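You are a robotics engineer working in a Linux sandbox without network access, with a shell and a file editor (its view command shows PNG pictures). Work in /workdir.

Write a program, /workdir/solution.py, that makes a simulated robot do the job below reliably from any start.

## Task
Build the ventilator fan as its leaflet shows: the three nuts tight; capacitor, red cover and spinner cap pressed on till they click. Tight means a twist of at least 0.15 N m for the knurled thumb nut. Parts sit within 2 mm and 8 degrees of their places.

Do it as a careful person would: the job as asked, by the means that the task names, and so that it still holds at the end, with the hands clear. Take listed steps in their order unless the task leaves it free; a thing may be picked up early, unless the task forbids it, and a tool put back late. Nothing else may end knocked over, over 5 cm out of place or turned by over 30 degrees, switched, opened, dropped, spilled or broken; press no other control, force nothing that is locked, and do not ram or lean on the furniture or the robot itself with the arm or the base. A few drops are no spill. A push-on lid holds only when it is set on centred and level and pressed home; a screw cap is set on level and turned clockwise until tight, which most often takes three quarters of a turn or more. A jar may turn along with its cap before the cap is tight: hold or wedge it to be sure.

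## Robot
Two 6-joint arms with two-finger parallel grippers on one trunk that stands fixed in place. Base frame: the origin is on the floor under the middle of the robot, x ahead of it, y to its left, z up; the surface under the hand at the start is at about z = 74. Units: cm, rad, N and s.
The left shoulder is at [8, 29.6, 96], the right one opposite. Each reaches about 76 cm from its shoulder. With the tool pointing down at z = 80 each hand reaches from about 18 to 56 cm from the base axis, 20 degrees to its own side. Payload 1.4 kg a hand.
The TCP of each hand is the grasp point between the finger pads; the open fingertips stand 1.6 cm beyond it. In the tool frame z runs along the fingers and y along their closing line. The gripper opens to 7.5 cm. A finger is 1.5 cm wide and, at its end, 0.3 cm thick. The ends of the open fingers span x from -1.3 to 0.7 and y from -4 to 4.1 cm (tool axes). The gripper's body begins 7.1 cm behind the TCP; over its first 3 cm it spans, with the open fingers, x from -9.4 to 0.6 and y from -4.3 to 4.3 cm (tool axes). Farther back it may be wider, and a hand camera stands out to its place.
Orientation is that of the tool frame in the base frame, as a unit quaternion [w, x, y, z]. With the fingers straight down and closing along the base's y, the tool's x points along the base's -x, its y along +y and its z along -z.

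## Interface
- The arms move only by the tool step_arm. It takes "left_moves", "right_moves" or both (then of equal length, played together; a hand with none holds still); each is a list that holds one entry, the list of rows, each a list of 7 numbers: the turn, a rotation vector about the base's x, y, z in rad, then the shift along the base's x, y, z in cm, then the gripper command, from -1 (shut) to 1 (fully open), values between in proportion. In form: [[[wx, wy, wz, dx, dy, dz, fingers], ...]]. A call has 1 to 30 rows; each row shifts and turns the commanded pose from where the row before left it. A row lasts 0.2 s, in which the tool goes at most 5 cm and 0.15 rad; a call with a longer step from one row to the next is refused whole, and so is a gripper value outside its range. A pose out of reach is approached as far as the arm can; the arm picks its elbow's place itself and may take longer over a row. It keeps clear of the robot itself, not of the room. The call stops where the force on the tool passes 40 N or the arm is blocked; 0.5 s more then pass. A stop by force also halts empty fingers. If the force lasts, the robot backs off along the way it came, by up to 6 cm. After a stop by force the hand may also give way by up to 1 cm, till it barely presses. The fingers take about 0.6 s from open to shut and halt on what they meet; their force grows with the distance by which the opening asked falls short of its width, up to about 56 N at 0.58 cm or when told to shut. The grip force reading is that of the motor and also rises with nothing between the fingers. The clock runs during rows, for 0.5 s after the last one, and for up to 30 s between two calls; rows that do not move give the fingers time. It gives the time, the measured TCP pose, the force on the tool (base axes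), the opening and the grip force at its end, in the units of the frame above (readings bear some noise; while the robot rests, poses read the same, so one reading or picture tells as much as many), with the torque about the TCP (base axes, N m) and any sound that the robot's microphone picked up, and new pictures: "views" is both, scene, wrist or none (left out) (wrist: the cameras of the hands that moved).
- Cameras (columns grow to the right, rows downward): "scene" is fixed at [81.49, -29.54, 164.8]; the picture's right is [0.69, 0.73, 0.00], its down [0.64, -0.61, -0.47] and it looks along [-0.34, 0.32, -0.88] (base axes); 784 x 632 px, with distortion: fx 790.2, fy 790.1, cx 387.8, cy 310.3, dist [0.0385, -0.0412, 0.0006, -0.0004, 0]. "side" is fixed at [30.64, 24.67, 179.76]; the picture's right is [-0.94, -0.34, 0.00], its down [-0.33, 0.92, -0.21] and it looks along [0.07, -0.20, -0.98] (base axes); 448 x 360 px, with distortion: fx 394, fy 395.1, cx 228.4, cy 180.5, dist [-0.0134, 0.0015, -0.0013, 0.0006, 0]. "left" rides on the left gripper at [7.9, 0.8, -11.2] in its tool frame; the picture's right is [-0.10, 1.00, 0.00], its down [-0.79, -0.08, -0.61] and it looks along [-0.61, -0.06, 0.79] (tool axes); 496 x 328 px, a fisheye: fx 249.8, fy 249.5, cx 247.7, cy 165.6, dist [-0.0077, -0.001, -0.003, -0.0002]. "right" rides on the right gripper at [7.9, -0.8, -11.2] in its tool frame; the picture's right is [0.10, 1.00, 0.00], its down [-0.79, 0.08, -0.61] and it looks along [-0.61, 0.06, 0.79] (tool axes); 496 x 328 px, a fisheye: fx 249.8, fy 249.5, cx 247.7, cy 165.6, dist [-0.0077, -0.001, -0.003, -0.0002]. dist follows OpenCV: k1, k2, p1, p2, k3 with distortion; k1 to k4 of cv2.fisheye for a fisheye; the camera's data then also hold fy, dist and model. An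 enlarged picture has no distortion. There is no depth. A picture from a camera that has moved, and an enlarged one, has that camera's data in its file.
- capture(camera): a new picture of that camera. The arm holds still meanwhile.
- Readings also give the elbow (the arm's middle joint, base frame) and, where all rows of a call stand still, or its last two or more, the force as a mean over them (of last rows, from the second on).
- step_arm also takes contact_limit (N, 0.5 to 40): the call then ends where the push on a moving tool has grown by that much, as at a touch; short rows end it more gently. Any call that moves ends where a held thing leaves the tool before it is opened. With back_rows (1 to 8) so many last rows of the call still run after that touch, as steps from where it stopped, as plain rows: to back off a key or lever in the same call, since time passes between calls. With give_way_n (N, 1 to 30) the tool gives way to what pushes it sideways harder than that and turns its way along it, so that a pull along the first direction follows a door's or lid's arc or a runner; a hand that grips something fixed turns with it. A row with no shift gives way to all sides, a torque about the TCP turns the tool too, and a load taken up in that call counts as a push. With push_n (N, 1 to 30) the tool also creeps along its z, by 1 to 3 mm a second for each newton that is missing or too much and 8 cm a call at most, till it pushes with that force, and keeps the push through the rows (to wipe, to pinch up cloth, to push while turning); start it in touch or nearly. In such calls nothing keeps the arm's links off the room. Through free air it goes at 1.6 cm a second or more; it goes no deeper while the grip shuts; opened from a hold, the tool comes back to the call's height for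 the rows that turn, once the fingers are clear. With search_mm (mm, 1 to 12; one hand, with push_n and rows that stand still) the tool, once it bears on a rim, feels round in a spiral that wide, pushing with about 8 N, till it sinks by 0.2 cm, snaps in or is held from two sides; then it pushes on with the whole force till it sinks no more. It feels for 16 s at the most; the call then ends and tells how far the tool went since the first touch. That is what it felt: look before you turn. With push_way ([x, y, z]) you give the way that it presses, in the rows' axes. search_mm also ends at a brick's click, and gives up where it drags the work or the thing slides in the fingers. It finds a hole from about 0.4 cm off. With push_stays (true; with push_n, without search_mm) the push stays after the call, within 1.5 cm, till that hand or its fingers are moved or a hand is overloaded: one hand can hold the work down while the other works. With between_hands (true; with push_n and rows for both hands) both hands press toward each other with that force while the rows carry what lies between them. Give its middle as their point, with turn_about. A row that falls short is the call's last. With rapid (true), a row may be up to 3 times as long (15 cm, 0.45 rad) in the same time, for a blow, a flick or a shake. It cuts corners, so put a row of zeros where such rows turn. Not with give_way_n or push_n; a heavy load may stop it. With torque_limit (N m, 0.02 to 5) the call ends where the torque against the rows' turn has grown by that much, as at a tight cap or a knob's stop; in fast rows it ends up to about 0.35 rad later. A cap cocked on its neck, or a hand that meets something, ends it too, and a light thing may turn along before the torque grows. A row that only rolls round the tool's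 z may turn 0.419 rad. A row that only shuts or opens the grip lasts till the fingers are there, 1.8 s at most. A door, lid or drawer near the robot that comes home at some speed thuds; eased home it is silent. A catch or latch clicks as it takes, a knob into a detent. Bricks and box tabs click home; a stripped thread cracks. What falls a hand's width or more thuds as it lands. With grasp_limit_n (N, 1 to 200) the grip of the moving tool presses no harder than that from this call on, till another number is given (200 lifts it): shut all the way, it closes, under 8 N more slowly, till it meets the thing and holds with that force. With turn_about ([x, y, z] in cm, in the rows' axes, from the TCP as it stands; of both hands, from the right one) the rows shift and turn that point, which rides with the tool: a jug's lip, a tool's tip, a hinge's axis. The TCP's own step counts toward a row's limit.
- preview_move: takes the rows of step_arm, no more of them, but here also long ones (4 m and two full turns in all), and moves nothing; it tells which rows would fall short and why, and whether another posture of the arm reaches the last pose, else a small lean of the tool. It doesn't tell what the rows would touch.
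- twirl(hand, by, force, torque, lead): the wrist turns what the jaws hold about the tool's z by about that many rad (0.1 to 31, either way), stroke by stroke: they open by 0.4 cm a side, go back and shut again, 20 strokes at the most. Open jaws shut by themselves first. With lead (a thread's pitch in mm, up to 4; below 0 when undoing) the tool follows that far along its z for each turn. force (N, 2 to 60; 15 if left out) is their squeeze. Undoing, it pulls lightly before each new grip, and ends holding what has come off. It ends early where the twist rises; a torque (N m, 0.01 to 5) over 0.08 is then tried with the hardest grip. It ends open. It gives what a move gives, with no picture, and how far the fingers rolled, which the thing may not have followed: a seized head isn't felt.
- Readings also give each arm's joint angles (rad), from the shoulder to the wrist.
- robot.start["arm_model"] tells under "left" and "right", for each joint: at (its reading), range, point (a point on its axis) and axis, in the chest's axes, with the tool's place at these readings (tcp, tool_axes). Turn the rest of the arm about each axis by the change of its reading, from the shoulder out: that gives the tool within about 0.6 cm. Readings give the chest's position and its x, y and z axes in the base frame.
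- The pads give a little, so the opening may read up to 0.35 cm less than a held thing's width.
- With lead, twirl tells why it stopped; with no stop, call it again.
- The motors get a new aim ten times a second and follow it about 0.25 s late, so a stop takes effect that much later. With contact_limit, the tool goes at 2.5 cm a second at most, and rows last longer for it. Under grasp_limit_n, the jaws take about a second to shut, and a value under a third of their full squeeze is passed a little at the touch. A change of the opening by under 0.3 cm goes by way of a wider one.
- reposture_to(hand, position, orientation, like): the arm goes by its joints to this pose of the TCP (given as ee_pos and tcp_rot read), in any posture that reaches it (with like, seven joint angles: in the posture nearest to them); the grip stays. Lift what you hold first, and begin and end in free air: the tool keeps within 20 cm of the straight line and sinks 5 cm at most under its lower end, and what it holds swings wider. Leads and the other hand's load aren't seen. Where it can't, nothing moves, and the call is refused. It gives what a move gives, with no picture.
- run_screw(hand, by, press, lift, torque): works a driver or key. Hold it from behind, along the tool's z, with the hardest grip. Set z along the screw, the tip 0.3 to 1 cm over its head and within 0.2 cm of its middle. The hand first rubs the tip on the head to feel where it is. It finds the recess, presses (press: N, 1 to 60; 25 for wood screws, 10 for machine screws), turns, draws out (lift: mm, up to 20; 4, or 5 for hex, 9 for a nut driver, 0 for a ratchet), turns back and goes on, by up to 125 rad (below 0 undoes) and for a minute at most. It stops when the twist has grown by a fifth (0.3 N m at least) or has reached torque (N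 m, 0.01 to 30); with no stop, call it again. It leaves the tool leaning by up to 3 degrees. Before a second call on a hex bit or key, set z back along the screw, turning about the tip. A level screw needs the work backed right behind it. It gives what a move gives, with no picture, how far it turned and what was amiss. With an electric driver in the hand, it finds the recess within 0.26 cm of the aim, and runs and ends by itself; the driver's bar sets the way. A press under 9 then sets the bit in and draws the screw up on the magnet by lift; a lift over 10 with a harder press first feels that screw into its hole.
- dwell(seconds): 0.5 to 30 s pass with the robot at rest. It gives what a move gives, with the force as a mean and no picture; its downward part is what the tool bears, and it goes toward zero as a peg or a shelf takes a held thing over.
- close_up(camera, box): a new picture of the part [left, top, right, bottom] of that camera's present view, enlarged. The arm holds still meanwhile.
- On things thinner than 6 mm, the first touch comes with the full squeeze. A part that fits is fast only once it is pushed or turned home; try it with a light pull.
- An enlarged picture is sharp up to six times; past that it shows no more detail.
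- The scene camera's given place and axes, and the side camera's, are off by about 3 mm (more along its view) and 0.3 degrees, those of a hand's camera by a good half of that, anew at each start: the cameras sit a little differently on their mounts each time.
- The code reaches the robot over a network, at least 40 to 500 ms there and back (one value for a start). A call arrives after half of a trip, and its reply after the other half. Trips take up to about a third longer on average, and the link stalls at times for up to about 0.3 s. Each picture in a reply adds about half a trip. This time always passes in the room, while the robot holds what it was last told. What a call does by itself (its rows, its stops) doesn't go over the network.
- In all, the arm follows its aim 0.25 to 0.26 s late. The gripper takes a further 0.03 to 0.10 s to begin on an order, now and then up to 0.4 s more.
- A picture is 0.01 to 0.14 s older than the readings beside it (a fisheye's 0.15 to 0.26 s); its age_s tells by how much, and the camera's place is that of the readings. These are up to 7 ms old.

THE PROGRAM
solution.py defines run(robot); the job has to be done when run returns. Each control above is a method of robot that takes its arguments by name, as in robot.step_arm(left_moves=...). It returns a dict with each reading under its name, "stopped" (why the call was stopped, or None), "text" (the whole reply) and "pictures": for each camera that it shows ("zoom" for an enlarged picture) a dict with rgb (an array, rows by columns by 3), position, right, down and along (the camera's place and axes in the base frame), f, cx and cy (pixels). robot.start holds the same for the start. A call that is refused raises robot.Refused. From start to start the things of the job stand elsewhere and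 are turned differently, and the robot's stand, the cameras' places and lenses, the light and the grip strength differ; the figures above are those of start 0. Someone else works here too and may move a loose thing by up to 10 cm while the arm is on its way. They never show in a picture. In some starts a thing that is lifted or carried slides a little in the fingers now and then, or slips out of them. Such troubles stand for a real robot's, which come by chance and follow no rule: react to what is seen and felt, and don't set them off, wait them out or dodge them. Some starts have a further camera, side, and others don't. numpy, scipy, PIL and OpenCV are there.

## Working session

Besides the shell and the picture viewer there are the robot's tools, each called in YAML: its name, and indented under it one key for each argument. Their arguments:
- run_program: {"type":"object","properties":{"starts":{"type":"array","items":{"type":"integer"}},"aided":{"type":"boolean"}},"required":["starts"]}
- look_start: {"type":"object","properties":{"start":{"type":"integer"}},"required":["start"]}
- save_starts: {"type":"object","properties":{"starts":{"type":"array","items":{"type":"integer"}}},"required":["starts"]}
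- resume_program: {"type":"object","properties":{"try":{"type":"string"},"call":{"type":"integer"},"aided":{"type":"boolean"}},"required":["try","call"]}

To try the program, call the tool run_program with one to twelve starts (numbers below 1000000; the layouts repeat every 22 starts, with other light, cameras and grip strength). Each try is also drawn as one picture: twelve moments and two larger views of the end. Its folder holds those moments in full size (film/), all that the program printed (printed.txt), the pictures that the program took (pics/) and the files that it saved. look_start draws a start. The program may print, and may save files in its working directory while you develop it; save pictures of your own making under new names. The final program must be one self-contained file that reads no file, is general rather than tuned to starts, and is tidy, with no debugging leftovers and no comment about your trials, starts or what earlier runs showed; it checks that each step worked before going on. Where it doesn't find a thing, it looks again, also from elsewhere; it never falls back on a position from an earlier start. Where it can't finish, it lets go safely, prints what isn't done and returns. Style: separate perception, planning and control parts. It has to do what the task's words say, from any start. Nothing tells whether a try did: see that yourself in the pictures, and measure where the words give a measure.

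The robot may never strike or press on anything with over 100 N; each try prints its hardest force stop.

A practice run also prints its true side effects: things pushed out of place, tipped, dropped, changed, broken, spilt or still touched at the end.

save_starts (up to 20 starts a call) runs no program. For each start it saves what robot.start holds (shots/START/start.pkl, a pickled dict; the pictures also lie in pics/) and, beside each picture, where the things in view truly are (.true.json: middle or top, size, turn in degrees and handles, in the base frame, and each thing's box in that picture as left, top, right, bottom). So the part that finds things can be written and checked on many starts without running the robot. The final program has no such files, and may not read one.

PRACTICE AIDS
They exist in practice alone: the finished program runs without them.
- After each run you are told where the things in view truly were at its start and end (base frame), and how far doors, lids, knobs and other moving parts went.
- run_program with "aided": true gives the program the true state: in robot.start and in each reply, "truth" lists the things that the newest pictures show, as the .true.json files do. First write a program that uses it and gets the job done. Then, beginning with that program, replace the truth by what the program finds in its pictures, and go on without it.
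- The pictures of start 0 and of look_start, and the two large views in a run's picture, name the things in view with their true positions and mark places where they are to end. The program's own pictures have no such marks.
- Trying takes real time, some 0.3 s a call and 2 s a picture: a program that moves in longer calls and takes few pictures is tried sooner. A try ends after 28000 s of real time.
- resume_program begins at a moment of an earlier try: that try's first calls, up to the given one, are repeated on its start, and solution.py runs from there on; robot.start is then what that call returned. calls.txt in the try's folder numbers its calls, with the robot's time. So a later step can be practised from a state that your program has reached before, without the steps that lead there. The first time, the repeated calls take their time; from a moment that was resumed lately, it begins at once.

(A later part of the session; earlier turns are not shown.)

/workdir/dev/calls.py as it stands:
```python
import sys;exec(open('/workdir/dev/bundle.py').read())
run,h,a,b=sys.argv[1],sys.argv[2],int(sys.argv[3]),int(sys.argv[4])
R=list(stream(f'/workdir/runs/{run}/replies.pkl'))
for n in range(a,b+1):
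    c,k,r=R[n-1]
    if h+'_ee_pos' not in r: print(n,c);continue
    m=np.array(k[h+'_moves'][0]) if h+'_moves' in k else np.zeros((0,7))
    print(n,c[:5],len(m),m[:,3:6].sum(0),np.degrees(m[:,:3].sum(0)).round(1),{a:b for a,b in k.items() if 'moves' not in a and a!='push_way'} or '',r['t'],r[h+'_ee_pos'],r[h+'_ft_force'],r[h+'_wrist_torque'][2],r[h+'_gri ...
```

run_program:
  starts: [0,22,44,66,88]
  aided: true

```text
start 0: the program ran to its end; ended at 499 s after 373 calls; force stops 0; side effects: vf nut1 is still touched; picture: runs/010_start0/film.png
truly, at the start (base frame, cm): ventilator frame middle [48.7, 5.4, 77.3], turned -85.0 degrees; long distance tube middle [44.1, 23.8, 77.2], turned 116.0 degrees; long distance tube middle [36.3, 39.3, 76.0], turned 39.0 degrees; long distance tube middle [53.5, 38.4, 76.0], turned -97.0 degrees; red-sealed bearing middle [26.8, 1.8, 74.4], turned -151.0 degrees; red-sealed bearing middle [43.9, 40.8, 74.4], turned -86.0 degrees; small wound stator middle [38.9, -34.7, 75.9], turned -81.0 degrees; cage rotor middle [67.2, 35.0, 79.0], turned 93.0 degrees; nylon spacer middle [37.4, 10.4, 74.5], turned -52.0 degrees; three-eared end shield middle [53.1, -19.2, 75.4], turned -81.0 degrees; shaft collar middle [35.9, 16.8, 74.4], turned -13.0 degrees; fan propeller middle [64.9, 3.5, 75.1], turned -87.0 degrees; porcelain fuse carrier middle [38.4, -10.8, 75.0], turned 134.0 degrees; knurled thumb nut middle [55.5, 19.2, 75.9], turned -164.0 degrees; knurled thumb nut middle [49.4, 36.1, 74.7], turned -12.0 degrees; knurled thumb nut middle [69.1, 20.6, 74.7], turned 33.0 degrees
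truly, at the end (base frame, cm): ventilator frame middle [36.6, -0.1, 77.3], turned -90.0 degrees; long distance tube middle [39.0, -4.2, 77.4], turned 56.0 degrees; long distance tube middle [31.8, -0.1, 77.4], turned 10.0 degrees; long distance tube middle [39.0, 4.1, 77.4], turned -30.0 degrees; red-sealed bearing middle [36.6, 0.0, 80.0], turned -111.0 degrees; red-sealed bearing middle [36.6, 0.0, 75.6], turned -151.0 degrees; small wound stator middle [36.6, 0.0, 77.5], turned -18.0 degrees; cage rotor middle [36.6, 0.0, 80.2], turned 49.0 degrees; nylon spacer middle [36.6, 0.0, 79.1], turned 178.0 degrees; three-eared end shield middle [37.1, -0.9, 79.6], turned 30.0 degrees; shaft collar middle [35.9, 16.8, 74.4], turned -13.0 degrees; fan propeller middle [64.9, 3.5, 75.1], turned -87.0 degrees; porcelain fuse carrier middle [38.4, -10.8, 75.0], turned 134.0 degrees; knurled thumb nut middle [55.5, 19.2, 75.9], turned -164.0 degrees; knurled thumb nut middle [20.8, 30.2, 103.3], turned -91.0 degrees; knurled thumb nut middle [69.1, 20.6, 74.7], turned 33.0 degrees
no way to set the nut in

start 22: the program ran to its end; ended at 407 s after 287 calls; force stops 0; side effects: vf rotor is still touched; picture: runs/010_start22/film.png
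truly, at the start (base frame, cm): ventilator frame middle [48.7, 5.4, 77.3], turned -85.0 degrees; long distance tube middle [44.1, 23.8, 77.2], turned 116.0 degrees; long distance tube middle [36.3, 39.3, 76.0], turned 39.0 degrees; long distance tube middle [53.5, 38.4, 76.0], turned -97.0 degrees; red-sealed bearing middle [26.8, 1.8, 74.4], turned -151.0 degrees; red-sealed bearing middle [43.9, 40.8, 74.4], turned -86.0 degrees; small wound stator middle [38.9, -34.7, 75.9], turned -81.0 degrees; cage rotor middle [67.2, 35.0, 79.0], turned 93.0 degrees; nylon spacer middle [37.4, 10.4, 74.5], turned -52.0 degrees; three-eared end shield middle [53.1, -19.2, 75.4], turned -81.0 degrees; shaft collar middle [35.9, 16.8, 74.4], turned -13.0 degrees; fan propeller middle [64.9, 3.5, 75.1], turned -87.0 degrees; porcelain fuse carrier middle [38.4, -10.8, 75.0], turned 134.0 degrees; knurled thumb nut middle [55.5, 19.2, 75.9], turned -164.0 degrees; knurled thumb nut middle [49.4, 36.1, 74.7], turned -12.0 degrees; knurled thumb nut middle [69.1, 20.6, 74.7], turned 33.0 degrees
truly, at the end (base frame, cm): ventilator frame middle [36.3, 0.0, 77.3], turned -90.0 degrees; long distance tube middle [38.7, -4.1, 77.4], turned 57.0 degrees; long distance tube middle [31.5, 0.0, 77.4], turned 0.0 degrees; long distance tube middle [38.7, 4.2, 77.4], turned -180.0 degrees; red-sealed bearing middle [26.8, 1.8, 74.4], turned -151.0 degrees; red-sealed bearing middle [36.3, 0.0, 75.6], turned -150.0 degrees; small wound stator middle [36.3, 0.0, 77.5], turned -18.0 degrees; cage rotor middle [16.7, 31.9, 100.1], turned 88.0 degrees; nylon spacer middle [37.4, 10.4, 74.5], turned -52.0 degrees; three-eared end shield middle [53.1, -19.2, 75.4], turned -81.0 degrees;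 shaft collar middle [35.9, 16.8, 74.4], turned -13.0 degrees; fan propeller middle [64.9, 3.5, 75.1], turned -87.0 degrees; porcelain fuse carrier middle [38.4, -10.8, 75.0], turned 134.0 degrees; knurled thumb nut middle [55.5, 19.2, 75.9], turned -164.0 degrees; knurled thumb nut middle [49.4, 36.1, 74.7], turned -12.0 degrees; knurled thumb nut middle [69.1, 20.6, 74.7], turned 33.0 degrees
the rotor does not lie right in the fingers

start 44: the program ran to its end; ended at 535 s after 369 calls; force stops 0; side effects: none; picture: runs/010_start44/film.png
truly, at the start (base frame, cm): ventilator frame middle [48.7, 5.4, 77.3], turned -85.0 degrees; long distance tube middle [44.1, 23.8, 77.2], turned 116.0 degrees; long distance tube middle [36.3, 39.3, 76.0], turned 39.0 degrees; long distance tube middle [53.5, 38.4, 76.0], turned -97.0 degrees; red-sealed bearing middle [26.8, 1.8, 74.4], turned -151.0 degrees; red-sealed bearing middle [43.9, 40.8, 74.4], turned -86.0 degrees; small wound stator middle [38.9, -34.7, 75.9], turned -81.0 degrees; cage rotor middle [67.2, 35.0, 79.0], turned 93.0 degrees; nylon spacer middle [37.4, 10.4, 74.5], turned -52.0 degrees; three-eared end shield middle [53.1, -19.2, 75.4], turned -81.0 degrees; shaft collar middle [35.9, 16.8, 74.4], turned -13.0 degrees; fan propeller middle [64.9, 3.5, 75.1], turned -87.0 degrees; porcelain fuse carrier middle [38.4, -10.8, 75.0], turned 134.0 degrees; knurled thumb nut middle [55.5, 19.2, 75.9], turned -164.0 degrees; knurled thumb nut middle [49.4, 36.1, 74.7], turned -12.0 degrees; knurled thumb nut middle [69.1, 20.6, 74.7], turned 33.0 degrees
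truly, at the end (base frame, cm): ventilator frame middle [36.8, 0.0, 77.3], turned -90.0 degrees; long distance tube middle [39.2, -4.2, 77.4], turned 49.0 degrees; long distance tube middle [32.0, -0.1, 77.4], turned -2.0 degrees; long distance tube middle [39.2, 4.1, 77.4], turned -180.0 degrees; red-sealed bearing middle [36.8, 0.0, 80.0], turned -160.0 degrees; red-sealed bearing middle [36.8, 0.0, 75.6], turned -149.0 degrees; small wound stator middle [36.9, -0.1, 77.5], turned -19.0 degrees; cage rotor middle [36.8, 0.0, 80.2], turned 50.0 degrees; nylon spacer middle [36.8, 0.0, 79.1], turned -171.0 degrees; three-eared end shield middle [55.4, -13.8, 75.4], turned -80.0 degrees; shaft collar middle [35.9, 16.8, 74.4], turned -13.0 degrees; fan propeller middle [64.9, 3.5, 75.1], turned -87.0 degrees; porcelain fuse carrier middle [38.4, -10.8, 75.0], turned 134.0 degrees; knurled thumb nut middle [55.5, 19.2, 75.9], turned -164.0 degrees; knurled thumb nut middle [49.4, 36.1, 74.7], turned -12.0 degrees; knurled thumb nut middle [69.1, 20.6, 74.7], turned 33.0 degrees
the end shield is not where it was

start 66: the program ran to its end; ended at 454 s after 363 calls; force stops 0; side effects: vf nut1 is still touched; picture: runs/010_start66/film.png
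truly, at the start (base frame, cm): ventilator frame middle [48.7, 5.4, 77.3], turned -85.0 degrees; long distance tube middle [44.1, 23.8, 77.2], turned 116.0 degrees; long distance tube middle [36.3, 39.3, 76.0], turned 39.0 degrees; long distance tube middle [53.5, 38.4, 76.0], turned -97.0 degrees; red-sealed bearing middle [26.8, 1.8, 74.4], turned -151.0 degrees; red-sealed bearing middle [43.9, 40.8, 74.4], turned -86.0 degrees; small wound stator middle [38.9, -34.7, 75.9], turned -81.0 degrees; cage rotor middle [67.2, 35.0, 79.0], turned 93.0 degrees; nylon spacer middle [37.4, 10.4, 74.5], turned -52.0 degrees; three-eared end shield middle [53.1, -19.2, 75.4], turned -81.0 degrees; shaft collar middle [35.9, 16.8, 74.4], turned -13.0 degrees; fan propeller middle [64.9, 3.5, 75.1], turned -87.0 degrees; porcelain fuse carrier middle [38.4, -10.8, 75.0], turned 134.0 degrees; knurled thumb nut middle [55.5, 19.2, 75.9], turned -164.0 degrees; knurled thumb nut middle [49.4, 36.1, 74.7], turned -12.0 degrees; knurled thumb nut middle [69.1, 20.6, 74.7], turned 33.0 degrees
truly, at the end (base frame, cm): ventilator frame middle [36.5, 0.0, 77.3], turned -90.0 degrees; long distance tube middle [38.8, -4.1, 77.4], turned 50.0 degrees; long distance tube middle [31.7, 0.0, 77.4], turned -1.0 degrees; long distance tube middle [38.9, 4.2, 77.4], turned 180.0 degrees; red-sealed bearing middle [36.5, 0.0, 80.0], turned 170.0 degrees; red-sealed bearing middle [36.5, 0.0, 75.6], turned -149.0 degrees; small wound stator middle [36.5, 0.0, 77.5], turned -19.0 degrees; cage rotor middle [36.5, 0.0, 80.2], turned 50.0 degrees; nylon spacer middle [36.4, 0.0, 79.1], turned -149.0 degrees; three-eared end shield middle [37.0, -0.9, 79.6], turned 30.0 degrees; shaft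 collar middle [35.9, 16.8, 74.4], turned -13.0 degrees; fan propeller middle [64.9, 3.5, 75.1], turned -87.0 degrees; porcelain fuse carrier middle [38.4, -10.8, 75.0], turned 134.0 degrees; knurled thumb nut middle [55.5, 19.2, 75.9], turned -164.0 degrees; knurled thumb nut middle [21.1, 30.1, 103.6], turned -91.0 degrees; knurled thumb nut middle [69.1, 20.6, 74.7], turned 33.0 degrees
no way to set the nut in

start 88: the program crashed; ended at 56 s after 37 calls; force stops 0; side effects: none; picture: runs/010_start88/film.png
truly, at the start (base frame, cm): ventilator frame middle [48.7, 5.4, 77.3], turned -85.0 degrees; long distance tube middle [44.1, 23.8, 77.2], turned 116.0 degrees; long distance tube middle [36.3, 39.3, 76.0], turned 39.0 degrees; long distance tube middle [53.5, 38.4, 76.0], turned -97.0 degrees; red-sealed bearing middle [26.8, 1.7, 74.4], turned -151.0 degrees; red-sealed bearing middle [43.9, 40.8, 74.4], turned -86.0 degrees; small wound stator middle [38.8, -34.7, 75.9], turned -81.0 degrees; cage rotor middle [67.2, 35.0, 79.0], turned 93.0 degrees; nylon spacer middle [37.4, 10.3, 74.5], turned -52.0 degrees; three-eared end shield middle [53.1, -19.2, 75.4], turned -81.0 degrees; shaft collar middle [35.9, 16.8, 74.4], turned -13.0 degrees; fan propeller middle [64.9, 3.5, 75.1], turned -87.0 degrees; porcelain fuse carrier middle [38.4, -10.8, 75.0], turned 134.0 degrees; knurled thumb nut middle [55.5, 19.2, 75.9], turned -164.0 degrees; knurled thumb nut middle [49.4, 36.1, 74.7], turned -12.0 degrees; knurled thumb nut middle [69.1, 20.6, 74.7], turned 33.0 degrees
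truly, at the end (base frame, cm): ventilator frame middle [38.6, 0.4, 77.3], turned -86.0 degrees; long distance tube middle [44.1, 23.8, 77.2], turned 116.0 degrees; long distance tube middle [36.3, 39.3, 76.0], turned 39.0 degrees; long distance tube middle [53.5, 38.4, 76.0], turned -97.0 degrees; red-sealed bearing middle [26.8, 1.7, 74.4], turned -151.0 degrees; red-sealed bearing middle [43.9, 40.8, 74.4], turned -86.0 degrees; small wound stator middle [38.8, -34.7, 75.9], turned -81.0 degrees; cage rotor middle [67.2, 35.0, 79.0], turned 93.0 degrees; nylon spacer middle [28.6, 9.9, 74.8], turned 174.0 degrees; three-eared end shield middle [53.1, -19.2, 75.4], turned -81.0 degrees; shaft collar middle [35.9, 16.8, 74.4], turned -13.0 degrees; fan propeller middle [64.9, 3.5, 75.1], turned -87.0 degrees; porcelain fuse carrier middle [38.4, -10.8, 75.0], turned 134.0 degrees; knurled thumb nut middle [55.5, 19.2, 75.9], turned -164.0 degrees; knurled thumb nut middle [49.4, 36.1, 74.7], turned -12.0 degrees; knurled thumb nut middle [69.1, 20.6, 74.7], turned 33.0 degrees
Traceback (most recent call last):
  File "solution.py", line 1650, in run
    job=restore(RESUME,robot) if RESUME else begin(robot)
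                                             ~~~~~^^^^^^^
  File "solution.py", line 1647, in begin
    job.put_down(L,upright(36.5,-.2,74,-np.pi/2));truth(job,FRAME,0)
    ~~~~~~~~~~~~^^^^^^^^^^^^^^^^^^^^^^^^^^^^^^^^^
  File "solution.py", line 1582, in g
    try: r=f(self,*a,**k)
           ~^^^^^^^^^^^^^
  File "solution.py", line 1398, in put_down
    self.look_at_load(arm)
    ~~~~~~~~~~~~~~~~~^^^^^
  File "solution.py", line 1328, in look_at_load
    raise Setback(f"the {arm.load.kind.name} does not lie right in the fingers")
<run_path>.Setback: the frame does not lie right in the fingers
```

```bash
cd /workdir; sed -n '/fetch step:rotor/,$p' runs/010_start0/trace.txt | grep -v "height_over" | cut -c1-140 | sed 's/step:[a-z ]*\[[^]]*\]//' | awk '{$2="";print}' | head -150
```

```text
204  fetch step:rotor
204  take L rotor[67.2 35. 74. ] [0. 0.09 0.17 0.26 0.35 0.44 0.52 0.61 0.7 0.79 0.87]
207  fit rotor s0.43 sh1.00 d [-0.15 0.3 -0.01] [ 0.3 -0. 0. ] chi1
210  settle [64.87 35.08 84.96] 0.15 0.30 2 -> [-0.13 0.06 -0.08 -0. 0. -0. ]
218  settle [66.71 35.18 82.34] 0.09 0.09 -> [-0.17 0.07 -0.2 0. 0.01 -0. ]
221  fit rotor s0.42 sh0.91 d [ 0.01 0.03 -0.07] [-0.2 -0.3 -0. ] chi1
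221  set_in L step:rotor
221  choose_place L step:rotor -> [-0. -0. 0.95] 0.00
223  line_up L 3.03 [0. 0. 0.]
224  fit rotor s0.44 sh0.91 d [ 0.01 -0.02 -0.02] [-0.2 0. -0. ] chi0
225  fit frame s0.46 sh0.41 d [ 0.16 -0.19 0.02] [-0.1 0. 0.6] chi1
228  settle [36.36 -0.15 86.98] 0.07 0.15 5 -> [ 0.02 -0.04 -0.07 0. -0. -0. ]
229  wiggle 6
231  lower L 1.75 [0. 0. 0.] -> True
232  settle [36.36 -0.15 85. ] 0.07 0.20 2 -> [ 0.04 -0.03 -0.2 -0. 0. -0.01]
234  wiggle 6
235  lower L 0.00 [0. 0. 0.] -> True
235  let_go L
238  fit frame s0.45 sh0.43 d [-0.09 -0.05 -0.01] [-0. 0. 0.] chi0
239  fit rotor s0.41 sh0.70 d [0.04 0.01 0.16] [-0.4 0.2 -0. ] chi1
239  misfit L -> 0.16 0.01
239  TRUE rotor [36.6, -0.1, 80.2] [75.1, 85.2] 50.0 tilt 0
240  fetch step:nylon spacer
240  take L spacer[37.4 10.4 74. ] [0.]
242  fit nylon spacer s0.53 sh1.00 d [ 0.04 -0.07 -0.15] [ 0.1 -0.1 -0. ] chi0
244  settle [37.41 10.27 77.04] 0.15 0.30 2 -> [ 0.07 0.01 -0.13 -0. -0. 0. ]
246  settle [37.41 10.27 75.84] 0.09 0.09 -> [-0.02 -0.03 -0.03 0. -0. 0. ]
249  fit nylon spacer s0.44 sh0.82 d [-0.01 0.07 -0.12] [ 1.3 -0.5 -0. ] chi1
249  set_in L step:nylon spacer
249  choose_place L step:nylon spacer -> [-0. 0. 4.42] 0.00
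251  line_up L 6.53 [0. 0. 0.]
252  fit nylon spacer s0.35 sh0.83 d [ 0.02 -0.02 -0.04] [ 0. -0.1 0. ] chi0
253  fit frame s0.50 sh0.60 d [ 0.01 0.12 -0.02] [-0. 0. -0.6] chi1
254  fit rotor s0.38 sh0.78 d [-0.01 0. 0.01] [ 1.1 0.8 -0. ] chi1
260  settle [36.58 -0.34 87.33] 0.07 0.15 5 -> [-0.18 0.11 -0.1 0. 0. 0. ]
261  wiggle 6
264  lower L 3.50 [0. 0. 0.] -> True
267  settle [36.46 -0.21 83.6 ] 0.07 0.20 2 -> [ 0.02 -0.06 0.3 -0.01 0. -0. ]
269  lower L 0.00 [0. 0. 0.] -> True
269  let_go L
272  fit frame s0.49 sh0.61 d [-0.05 0.07 -0.01] [-0. 0. 0.] chi0
273  fit nylon spacer s0.59 sh0.76 d [ 0.01 -0.03 0.17] [-1.2 -0.8 -0. ] chi0
273  misfit L -> 0.17 0.03
273  TRUE nylon spacer [36.6, 0.0, 79.1] [78.6, 79.6] 180.0 tilt 0
274  fetch step:bearing
274  take L bearing[26.8 1.8 74. ] [0.]
276  fit bearing s0.48 sh1.00 d [-0.03 -0.27 0.05] [-0.2 -0. 0. ] chi1
278  settle [26.76 1.54 77.11] 0.15 0.30 2 -> [ 0.06 -0.02 -0.16 -0. 0. 0. ]
282  settle [26.76 1.54 75.91] 0.09 0.09 -> [ 0.08 0.02 0.03 0. -0. -0. ]
285  fit bearing s0.54 sh0.83 d [ 0.03 -0.1 0.03] [-0.9 0.1 0. ] chi1
285  set_in L step:bearing
285  choose_place L step:bearing -> [-0. -0. 5.42] 0.00
287  line_up L 5.53 [0. 0. 0.]
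288  fit bearing s0.50 sh0.83 d [-0. -0. -0.] [ 0. 0.1 -0. ] chi0
289  fit frame s0.49 sh0.56 d [ 0.15 0.05 -0.03] [0. 0. 0.2] chi1
290  fit rotor s0.41 sh0.71 d [0. 0.01 0. ] [ 0.6 0.8 -0. ] chi1
293  settle [36.66 -0.1 87.11] 0.07 0.15 5 -> [-0.01 0.01 -0.06 0. 0. -0. ]
296  lower L 2.50 [0. 0. 0.] -> True
299  settle [36.53 -0.04 83.38] 0.07 0.20 2 -> [-0.06 -0.14 0.06 -0. -0. -0. ]
300  wiggle 6
301  wiggle 9
302  lower L 0.00 [0. 0. 0.] -> False
304  line_up L 1.80 [0. 0. 0.]
305  fit bearing s0.46 sh0.70 d [-0. -0. 0.] [ 0. 0.1 -0. ] chi0
306  fit frame s0.47 sh0.59 d [-0.06 -0.08 -0. ] [-0. -0. -0.1] chi0
312  settle [36.47 -0.11 83.37] 0.07 0.15 5 -> [ 0.02 0. 0.16 -0. 0. 0. ]
313  wiggle 6
315  lower L 0.00 [0. 0. 0.] -> True
315  let_go L
318  fit frame s0.48 sh0.61 d [-0.08 0. -0.01] [-0. 0. -0.1] chi0
319  fit bearing s0.53 sh0.84 d [ 0.02 -0.01 0.2 ] [-0.4 -0. 0. ] chi0
319  misfit L -> 0.20 0.01
319  TRUE bearing [36.6, 0.0, 80.0] [79.6, 80.4] -111.0 tilt 0
320  fetch step:end shield
320  take R shield[ 53.1 -19.2 74. ] [0.]
323  fit end shield s0.52 sh0.84 d [ 0.98 -0.18 -0.15] [-0. 0.1 -0.4] chi8
325  fit end shield s0.54 sh0.91 d [ 0.38 0.1 -0.07] [-0. 0. -0.1] chi2
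328  settle [ 54.26 -19.35 79.02] 0.15 0.30 2 -> [-0.17 0.09 -0.21 0. 0. 0. ]
336  settle [ 54.26 -19.35 77.32] 0.09 0.09 -> [-0.2 0.01 -0.3 -0. 0.01 0. ]
339  fit end shield s0.52 sh0.84 d [-0.19 0.06 -0.05] [-0.2 -0.1 0.1] chi2
339  set_in R step:end shield
339  choose_place R step:end shield -> [-0. 0. 4.15] 0.00
341  line_up R 5.60 [0. 0. 0.]
342  fit end shield s0.47 sh0.84 d [-0.01 0.01 -0.02] [0.2 0.1 0. ] chi0
343  fit frame s0.54 sh0.41 d [0.02 0.2 0. ] [ 0. -0.1 -0. ] chi1
344  fit rotor s0.00 sh0.00 d [0. 0. 0.] [0. 0. 0.] chi0
348  settle [36.47 0.47 87.84] 0.07 0.15 5 -> [-0.06 -0.01 0. -0. -0. 0. ]
351  lower R 2.00 [0. 0. 0.] -> True
354  settle [36.47 0.45 83.54] 0.07 0.20 2 -> [ 0.06 -0.03 0.08 0. 0. -0. ]
356  lower R 0.00 [0. 0. 0.] -> True
356  let_go R
359  fit frame s0.50 sh0.55 d [-0.02 -0.09 0.04] [-0. -0. -0.1] chi0
360  fit end shield s0.45 sh0.93 d [-0.01 0.07 0.04] [ 0.5 -0.1 0.1] chi1
360  misfit R -> 0.04 0.01
360  TRUE end shield [37.1, -0.9, 79.6] [78.2, 81.0] 30.0 tilt 0
361  fetch step:nut
361  take L nut[49.4 36.1 74. ] [0.]
364  fit nut s0.37 sh1.00 d [-0.03 0.2 -0.02] [0.1 0. 0. ] chi0
366  settle [49.37 36.28 77.75] 0.15 0.30 2 -> [ 0.04 -0.02 -0.14 -0.01 0. 0. ]
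369  settle [49.37 36.28 76.05] 0.09 0.09 -> [ 0.06 -0.04 0.04 -0. 0. -0. ]
372  fit nut s0.31 sh0.83 d [-0.05 -0.03 -0.07] [ 0.1 0. -0. ] chi1
372  set_in L step:nut
372  SETBACK no way to set the nut in
```

```bash
cd /workdir; for r in 22 44 66; do echo == $r; grep -E "fetch|lower|wiggle|misfit|SETBACK|!!|TRUE|MOVED" runs/010_start$r/trace.txt | cut -c1-130 | sed 's/\[[^]]*\] -> /-> /;s/step://' | awk '{$2="";print}' | grep -v "lower.*True" ; done; tail -12 runs/010_start88/trace.txt | cut -c1-150
```

```text
== 22
46  TRUE frame [36.3, 0.0, 77.3] [74.0, 80.6] -90.0 tilt 0
47  fetch tube
75  misfit L tube -> -0.07 0.00
75  TRUE tube [31.5, 0.1, 77.4] [75.4, 79.4] 0.0 tilt 0
76  fetch tube
98  wiggle 6
100  wiggle 6
106  misfit L tube -> -0.05 0.00
106  TRUE tube [38.7, -4.1, 77.4] [75.4, 79.4] 57.0 tilt 0
107  fetch tube
131  wiggle 6
139  misfit L tube -> 0.10 0.00
139  TRUE tube [38.7, 4.2, 77.4] [75.4, 79.4] -180.0 tilt 0
140  fetch bearing
167  misfit L bearing -> 0.06 0.00
167  TRUE bearing [36.3, 0.0, 75.6] [75.2, 76.0] -149.0 tilt 0
168  fetch stator
197  wiggle 6
198  wiggle 9
199  lower R stator [0. 0. 1.62] 0.00 -> False
209  wiggle 6
210  wiggle 9
211  lower R stator [0. 0. 1.62] 0.00 -> False
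222  misfit R stator -> -0.04 0.00
222  TRUE stator [36.3, 0.1, 77.5] [75.6, 79.4] -19.0 tilt 0
223  fetch rotor
247  wiggle 6
253  wiggle 6
254  wiggle 9
255  lower L rotor [ 0. -0. 0.95] 0.00 -> False
266  wiggle 6
268  wiggle 6
269  wiggle 9
270  lower L rotor [ 0. -0. 0.95] 0.00 -> False
279  !! step_arm stopped in row 1 (left hand): the arm was blocked; the commanded pose is now the measured one
281  wiggle 6
282  wiggle 9
283  lower L rotor [ 0. -0. 0.95] 0.00 -> False
286  SETBACK the rotor does not lie right in the fingers
== 44
45  TRUE frame [36.8, 0.0, 77.3] [74.0, 80.6] -90.0 tilt 0
46  fetch tube
70  wiggle 6
71  wiggle 9
72  lower L tube [ 0. -4.8 1.4] 0.00 -> False
86  misfit L tube -> -0.08 0.00
86  TRUE tube [32.0, -0.1, 77.4] [75.4, 79.4] -2.0 tilt 0
87  fetch tube
108  wiggle 6
109  wiggle 9
110  lower L tube [4.16 2.4 1.4 ] 0.00 -> False
128  misfit L tube -> 0.07 0.01
128  TRUE tube [39.2, -4.2, 77.4] [75.4, 79.4] 49.0 tilt 0
129  fetch tube
151  wiggle 6
152  wiggle 9
153  lower L tube [-4.16 2.4 1.4 ] 0.00 -> False
161  wiggle 6
169  misfit L tube -> 0.14 0.02
169  TRUE tube [39.2, 4.1, 77.4] [75.4, 79.4] -180.0 tilt 0
170  fetch bearing
192  misfit L bearing -> 0.01 0.00
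192  TRUE bearing [36.8, 0.0, 75.6] [75.2, 76.0] -149.0 tilt 0
193  fetch stator
218  wiggle 6
219  wiggle 9
220  lower R stator [ 0. -0. 1.62] 0.00 -> False
226  wiggle 6
227  wiggle 9
228  lower R stator [ 0. -0. 1.62] 0.00 -> False
237  wiggle 6
242  misfit R stator -> 0.04 0.01
242  TRUE stator [36.8, 0.0, 77.5] [75.6, 79.4] -20.0 tilt 0
243  fetch rotor
268  wiggle 6
278  misfit L rotor -> 0.14 0.01
278  TRUE rotor [36.8, -0.1, 80.2] [75.1, 85.2] 50.0 tilt 0
279  fetch nylon spacer
313  wiggle 6
314  wiggle 9
315  lower L nylon spacer [0. 0. 4.42] 0.00 -> False
328  misfit L nylon spacer -> 0.18 0.02
328  TRUE nylon spacer [36.8, 0.0, 79.1] [78.6, 79.6] -171.0 tilt 0
329  fetch bearing
364  misfit R bearing -> 0.13 0.01
364  TRUE bearing [36.8, 0.0, 80.0] [79.6, 80.4] -160.0 tilt 0
365  fetch end shield
367  SETBACK the end shield is not where it was
== 66
44  TRUE frame [36.5, 0.0, 77.3] [74.0, 80.6] -90.0 tilt 0
45  fetch tube
66  wiggle 6
74  misfit L tube -> -0.16 0.02
74  TRUE tube [31.7, 0.0, 77.4] [75.4, 79.4] -1.0 tilt 0
75  fetch tube
103  wiggle 6
109  misfit L tube -> -0.09 0.02
109  TRUE tube [38.8, -4.1, 77.4] [75.4, 79.4] 50.0 tilt 0
110  fetch tube
141  misfit L tube -> -0.03 0.00
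141  TRUE tube [38.9, 4.2, 77.4] [75.4, 79.4] 180.0 tilt 0
142  fetch bearing
166  misfit L bearing -> -0.02 0.01
166  TRUE bearing [36.5, 0.0, 75.6] [75.2, 76.0] -150.0 tilt 0
167  fetch stator
199  misfit R stator -> -0.02 0.01
199  TRUE stator [36.5, 0.1, 77.5] [75.6, 79.4] -20.0 tilt 0
200  fetch rotor
231  wiggle 6
232  wiggle 9
237  misfit L rotor -> 0.15 0.01
237  TRUE rotor [36.5, 0.0, 80.2] [75.1, 85.2] 50.0 tilt 0
238  fetch nylon spacer
261  wiggle 6
266  wiggle 6
272  misfit L nylon spacer -> 0.16 0.02
272  TRUE nylon spacer [36.5, 0.0, 79.1] [78.6, 79.6] -149.0 tilt 0
273  fetch bearing
308  misfit R bearing -> 0.19 0.01
308  TRUE bearing [36.5, 0.0, 80.0] [79.6, 80.4] 170.0 tilt 0
309  fetch end shield
333  wiggle 6
335  wiggle 6
346  misfit R end shield -> 0.06 0.00
346  TRUE end shield [37.0, -0.9, 79.6] [78.2, 81.0] 30.0 tilt 0
347  fetch nut
362  SETBACK no way to set the nut in
13 23  fit frame s0.48 sh0.99 d [ 0.46  1.32 -0.3 ] [-0.3 -3.2  1.2] chi4
15 27  fit frame s0.47 sh0.94 d [-0.01 -0.01 -0.17] [0.2 0.1 0.1] chi1
17 31  fit frame s0.47 sh0.94 d [ 0.   -0.12 -0.02] [ 0.   0.1 -0.1] chi2
19 35  fit frame s0.47 sh1.00 d [ 0.05 -0.1   0.27] [-0.1 -0.5 -0.3] chi5
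19 35 take L frame[48.6  5.4 74. ] [0.   0.09 0.17 0.26 0.35 0.44 0.52 0.61 0.7 ] 
22 43  fit frame s0.40 sh0.96 d [-0.06 -0.1   0.01] [ 0.  -0.   0.4] chi0
24 45  settle [48.42  5.51 78.64] 0.15 0.30 2 -> [-0.01 -0.09 -0.02 -0.    0.   -0.  ]
32 51  settle [48.53  5.41 76.95] 0.09 0.09 -> [-0.08  0.07 -0.08 -0.    0.    0.  ]
35 54  fit frame s0.39 sh0.91 d [-0.04 -0.04 -0.03] [0.1 0.1 0.2] chi0
35 54 put_down L [36.5 -0.2 74. ]
37 56  fit frame s0.07 sh0.80 d [-0.04  0.06 -0.01] [ 1.3  1.1 -0. ] chi0
37 56  SETBACK the frame does not lie right in the fingers
```

```bash
cd /workdir; export OPENBLAS_NUM_THREADS=1; f(){ awk -v a=$2 -v b=$3 '$1>=a && $1<=b' runs/$1/trace.txt | cut -c1-150 | sed 's/step:[a-z ]*\[[^]]*\]//;s/height_over . \[[^]]*\]/h/' | awk '{$2="";print}'; }; f 010_start44 58 86; f 010_start44 100 124;  python dev/calls.py 010_start44 left 62 82;  python dev/calls.py 010_start88 left 33 37
```

```text
58  settle [36.14 39.69 77.09] 0.09 0.09 -> [ 0.07 0.06 0.07 0. -0. 0. ]
61  fit tube s0.43 sh0.49 d [ 0.03 0.08 -0.04] [ 0.1 -0.2 0. ] chi1
61  set_in L step:tube
61  choose_place L step:tube -> [ 0. -4.8 1.4] 0.00
63  line_up L 5.30 [0. 0. 0.]
64  fit tube s0.39 sh0.49 d [ 0.01 -0.01 -0.02] [-0. 0.1 -0. ] chi0
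65  fit frame s0.50 sh0.80 d [ 0.03 0.15 -0.06] [-0.1 0. 0.1] chi1
69  settle [31.69 -0.15 84.11] 0.07 0.15 5 -> [-0.06 -0. 0.1 -0. 0. -0. ]
69  h -> 5.50
70  h -> 5.10
70  wiggle 6
71  h -> 5.09
71  wiggle 9
72  h -> 5.14
72  lower L 0.00 [0. 0. 0.] -> False
74  line_up L 5.30 [0. 0. 0.]
75  fit tube s0.43 sh0.48 d [ 0. -0.01 0. ] [-0. 0.1 -0. ] chi0
76  fit frame s0.50 sh0.76 d [-0.06 -0.08 -0.01] [-0.1 0. -0.1] chi0
78  settle [31.64 -0.19 84.11] 0.07 0.15 5 -> [-0.01 -0.03 0.07 -0. 0. 0. ]
78  h -> 5.53
79  h -> 4.44
80  h -> 2.39
81  h -> 0.35
82  h -> -0.09
82  lower L 0.00 [0. 0. 0.] -> True
82  let_go L
85  fit frame s0.50 sh0.81 d [-0.03 0.04 0.03] [-0.1 0. -0.1] chi0
86  fit tube s0.48 sh0.94 d [ 0.01 -0.04 -0.08] [ 0.1 0. -0. ] chi0
86  misfit L -> -0.08 0.00
86  TRUE tube [32.0, -0.1, 77.4] [75.4, 79.4] -2.0 tilt 0
100  fit tube s0.43 sh0.72 d [ 0. -0.01 -0.02] [ 0.6 0.3 -0. ] chi0
101  fit frame s0.52 sh0.81 d [0.18 0.01 0.01] [-0.1 -0. 0.2] chi1
107  settle [39.04 -4.2 84.25] 0.07 0.15 5 -> [-0.07 -0.03 0.04 0. 0. -0. ]
107  h -> 5.56
108  h -> 5.17
108  wiggle 6
109  h -> 5.11
109  wiggle 9
110  h -> 5.11
110  lower L 0.00 [0. 0. 0.] -> False
112  line_up L 5.30 [0. 0. 0.]
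113  fit tube s0.41 sh0.72 d [ 0.01 -0.02 -0.03] [-0. -0.2 -0. ] chi0
114  fit frame s0.52 sh0.81 d [-0.07 -0.05 0. ] [-0.1 -0. -0.1] chi0
120  settle [38.98 -4.22 84.29] 0.07 0.15 5 -> [-0. 0.07 -0.05 0. -0. 0. ]
120  h -> 5.65
121  h -> 4.19
122  h -> 2.54
123  h -> 0.64
124  h -> 0.04
124  lower L 0.00 [0. 0. 0.] -> True
124  let_go L
62 step_ 19 [ -4.45 -40.35   7.21] [ -0.4   0.6 -39.1]  100.5 [31.93, -0.73, 86.26] [0.8, -0.1, 1.3] -0.04 1.05 
63 step_ 2 [-0.  -0.  -0.7] [ 0.  0. -0.]  101.7 [31.85, -0.65, 85.52] [0.0, -0.1, 1.1] -0.01 1.05 
64 close_up
65 close_up
66 step_ 2 [ 0.01  0.15 -0.61] [-0.  -0.1  0.1]  103.8 [31.82, -0.54, 84.86] [0.1, 1.2, 1.7] 0.0 1.05 
67 step_ 1 [-0.12 -0.07 -0.44] [0.1 0.  0.1]  104.7 [31.74, -0.62, 84.44] [0.8, -1.0, 1.0] -0.04 1.05 
68 step_ 1 [-0.08 -0.03 -0.17] [0.2 0.1 0.2]  105.7 [31.53, -0.53, 83.99] [-7.9, 7.6, 0.8] 0.04 1.05 
69 step_ 1 [ 0.07 -0.08  0.15] [-0.1 -0.  -0.1]  106.7 [31.68, -0.62, 84.11] [-1.1, 1.5, -0.1] -0.02 1.05 
70 step_ 4 [-0.   -0.   -1.41] [ 0.  0. -0.]  108.3 [31.8, -0.8, 83.71] [0.3, 0.4, 4.6] 0.0 1.05 
71 step_ 14 [-0. -0.  0.] [0. 0. 0.]  111.8 [31.78, -0.81, 83.72] [3.2, -2.6, 5.7] 0.0 1.05 
72 step_ 14 [-0. -0.  0.] [0. 0. 0.]  115.4 [31.78, -0.83, 83.73] [2.6, -1.6, 4.8] 0.0 1.04 
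73 step_ 3 [0.   0.   2.81] [-0. -0.  0.]  116.8 [31.57, -0.58, 85.04] [-1.2, 2.4, -3.8] -0.04 1.04 
74 step_ 2 [-0.  -0.  -0.8] [ 0.  0. -0.]  118.0 [31.68, -0.67, 84.74] [0.6, -0.5, 0.1] 0.01 1.04 
75 close_up
76 close_up
77 step_ 2 [-0.07 -0.05 -0.6 ] [-0.1 -0.1 -0.1]  120.2 [31.66, -0.81, 84.35] [-0.4, -0.2, 1.0] -0.03 1.04 
78 step_ 1 [-0.07  0.06 -0.08] [ 0.1  0.2 -0.2]  121.2 [31.53, -0.69, 84.12] [-1.6, 2.5, -0.4] 0.02 1.04 
79 step_ 4 [-0.   -0.   -1.37] [ 0.  0. -0.]  122.8 [31.54, -0.73, 83.06] [0.7, 0.6, 0.6] 0.01 1.04 
80 step_ 5 [-0.   -0.   -2.01] [ 0.  0. -0.]  124.6 [31.54, -0.77, 80.96] [0.1, 1.0, 1.0] 0.0 1.04 
81 step_ 5 [-0.   -0.   -2.01] [ 0.  0. -0.]  126.4 [31.57, -0.79, 78.95] [0.8, -1.6, 1.1] 0.03 1.04 
82 step_ 2 [-0.    0.   -0.54] [ 0.  0. -0.]  127.6 [31.56, -0.77, 78.47] [0.2, 0.4, 2.0] 0.02 1.04 
33 step_ 3 [0. 0. 0.] [0. 0. 0.]  52.5 [48.58, 4.89, 77.25] [-4.4, 2.5, -0.3] 0.07 6.65 
34 step_ 3 [ 0.08 -0.07  1.58] [ 0.1 -0.1  0. ]  53.7 [48.29, 4.97, 77.75] [-5.4, 3.2, -5.1] 0.0 6.65 
35 close_up
36 step_ 8 [-12.08  -5.65   0.94] [-0.6 -0.3 -5.1]  56.1 [36.4, -0.91, 79.85] [-7.9, 7.0, 0.6] -0.01 0.0 
37 close_up
```

```bash
cd /workdir; export OPENBLAS_NUM_THREADS=1; f(){ awk -v a=$2 -v b=$3 '$1>=a && $1<=b' runs/$1/trace.txt | cut -c1-150 | sed 's/step:[a-z ]*\[[^]]*\]//;s/height_over . \[[^]]*\]/h/' | awk '{$2="";print}'; }; f 010_start22 183 222; f 010_start22 238 287
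```

```text
183  fit stator s0.42 sh0.97 d [-0.03 -0.11 -0.08] [-0.6 -0.5 0. ] chi2
183  set_in R step:stator
183  choose_place R step:stator -> [0. 0. 1.62] 0.00
185  line_up R 1.23 [0. 0. 0.]
186  fit stator s0.39 sh0.97 d [ 0.01 0. -0.02] [-0.1 -0.1 -0. ] chi0
187  fit frame s0.45 sh0.61 d [0.01 0.12 0.04] [ 0. 0. -0.1] chi0
193  settle [36.12 0.01 80.44] 0.07 0.15 5 -> [ 0.03 0.06 0.08 0. -0. -0. ]
193  h -> 1.45
194  h -> 1.01
194  lower R 1.15 [0. 0. 0.] -> True
196  settle [36.12 0.01 79.66] 0.07 0.20 2 -> [ 0.01 0.05 0.04 0. -0. -0. ]
196  h -> 0.71
197  h -> 0.64
197  wiggle 6
198  h -> 0.67
198  wiggle 9
199  h -> 0.64
199  lower R 0.00 [0. 0. 0.] -> False
201  line_up R 0.45 [0. 0. 0.]
202  fit stator s0.41 sh0.97 d [ 0.02 0.03 -0.02] [ 0.3 -0.2 -0. ] chi0
203  fit frame s0.45 sh0.59 d [-0.08 0.08 0.03] [0. 0. 0.1] chi0
208  settle [36.05 0.07 79.69] 0.07 0.15 5 -> [-0.04 -0.01 0.06 -0. 0. -0. ]
208  h -> 0.69
209  h -> 0.60
209  wiggle 6
210  h -> 0.61
210  wiggle 9
211  h -> 0.60
211  lower R 0.00 [0. 0. 0.] -> False
213  line_up R 0.45 [0.12 0.14 0. ]
214  fit stator s0.40 sh0.97 d [-0.01 -0.02 0.01] [-0.2 0.1 0. ] chi0
215  fit frame s0.45 sh0.61 d [-0. -0.01 0. ] [ 0. 0. -0.] chi0
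217  settle [36.16 0.2 79.68] 0.07 0.15 5 -> [ 0.05 -0.04 -0.02 0. -0.01 -0. ]
217  h -> 0.77
218  h -> 0.20
218  lower R 0.00 [0.12 0.14 0. ] -> True
218  let_go R
221  fit frame s0.49 sh0.62 d [-0.02 0.05 -0.02] [ 0. -0. 0.1] chi0
222  fit stator s0.40 sh0.89 d [-0. 0.04 -0.04] [-0.1 -0.1 -0. ] chi0
222  misfit R -> -0.04 0.00
222  TRUE stator [36.3, 0.1, 77.5] [75.6, 79.4] -19.0 tilt 0
238  fit rotor s0.39 sh0.80 d [ 0.02 0.02 -0. ] [-0.1 -0.2 0. ] chi0
238  set_in L step:rotor
238  choose_place L step:rotor -> [ 0. -0. 0.95] 0.00
240  line_up L 3.03 [0. 0. 0.]
241  fit rotor s0.39 sh0.87 d [-0. -0.01 0.01] [-0.2 -0. -0. ] chi0
242  fit frame s0.43 sh0.38 d [ 0.29 -0.18 -0. ] [-0. 0. 0.4] chi2
245  settle [36.02 0.08 86.65] 0.07 0.15 5 -> [-0.05 -0.02 -0.14 0. 0. 0. ]
245  h -> 3.48
246  h -> 2.49
247  h -> 2.36
247  wiggle 6
248  h -> 1.27
248  lower L 1.75 [0. 0. 0.] -> True
251  settle [36.02 0.08 84.67] 0.07 0.20 2 -> [ 0.04 -0.1 0.1 -0. -0. 0. ]
251  h -> 1.25
252  h -> 0.35
253  h -> 0.22
253  wiggle 6
254  h -> 0.24
254  wiggle 9
255  h -> 0.29
255  lower L 0.00 [0. 0. 0.] -> False
257  line_up L 1.05 [0. 0. 0.]
258  fit rotor s0.39 sh0.86 d [-0.1 0.08 0.01] [0.5 0.6 0. ] chi0
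259  fit frame s0.41 sh0.43 d [ 0. -0.03 -0.01] [-0. 0. 0.1] chi0
265  settle [36.03 0.04 84.64] 0.07 0.15 5 -> [-0.4 0.24 -0.82 0.02 0.02 -0. ]
265  h -> 2.18
266  h -> 2.19
266  wiggle 6
267  h -> 1.09
268  h -> 1.07
268  wiggle 6
269  h -> 1.08
269  wiggle 9
270  h -> 1.17
270  lower L 0.00 [0. 0. 0.] -> False
272  line_up L 1.05 [ 0.14 -0.12 0. ]
273  fit rotor s0.19 sh0.62 d [ 0.05 -0.12 0.09] [-0.5 -0.4 -0. ] chi1
274  fit frame s0.41 sh0.36 d [-0.24 -0.1 -0.03] [-0. 0. -0.1] chi1
279  !! step_arm stopped in row 1 (left hand): the arm was blocked; the commanded pose is now the measured one
280  settle [35.96 -0.11 84.54] 0.07 0.15 5 -> [-1.1 0.87 -0.74 0.04 0.04 -0. ]
280  h -> 2.12
281  h -> 1.95
281  wiggle 6
282  h -> 1.90
282  wiggle 9
283  h -> 1.87
283  lower L 0.00 [ 0.14 -0.12 0. ] -> False
285  line_up L 1.05 [-0.14 0.12 0. ]
286  fit rotor s0.12 sh0.78 d [ 0.1 -0.07 0. ] [-0.5 -0.6 -0. ] chi0
286  SETBACK the rotor does not lie right in the fingers
```

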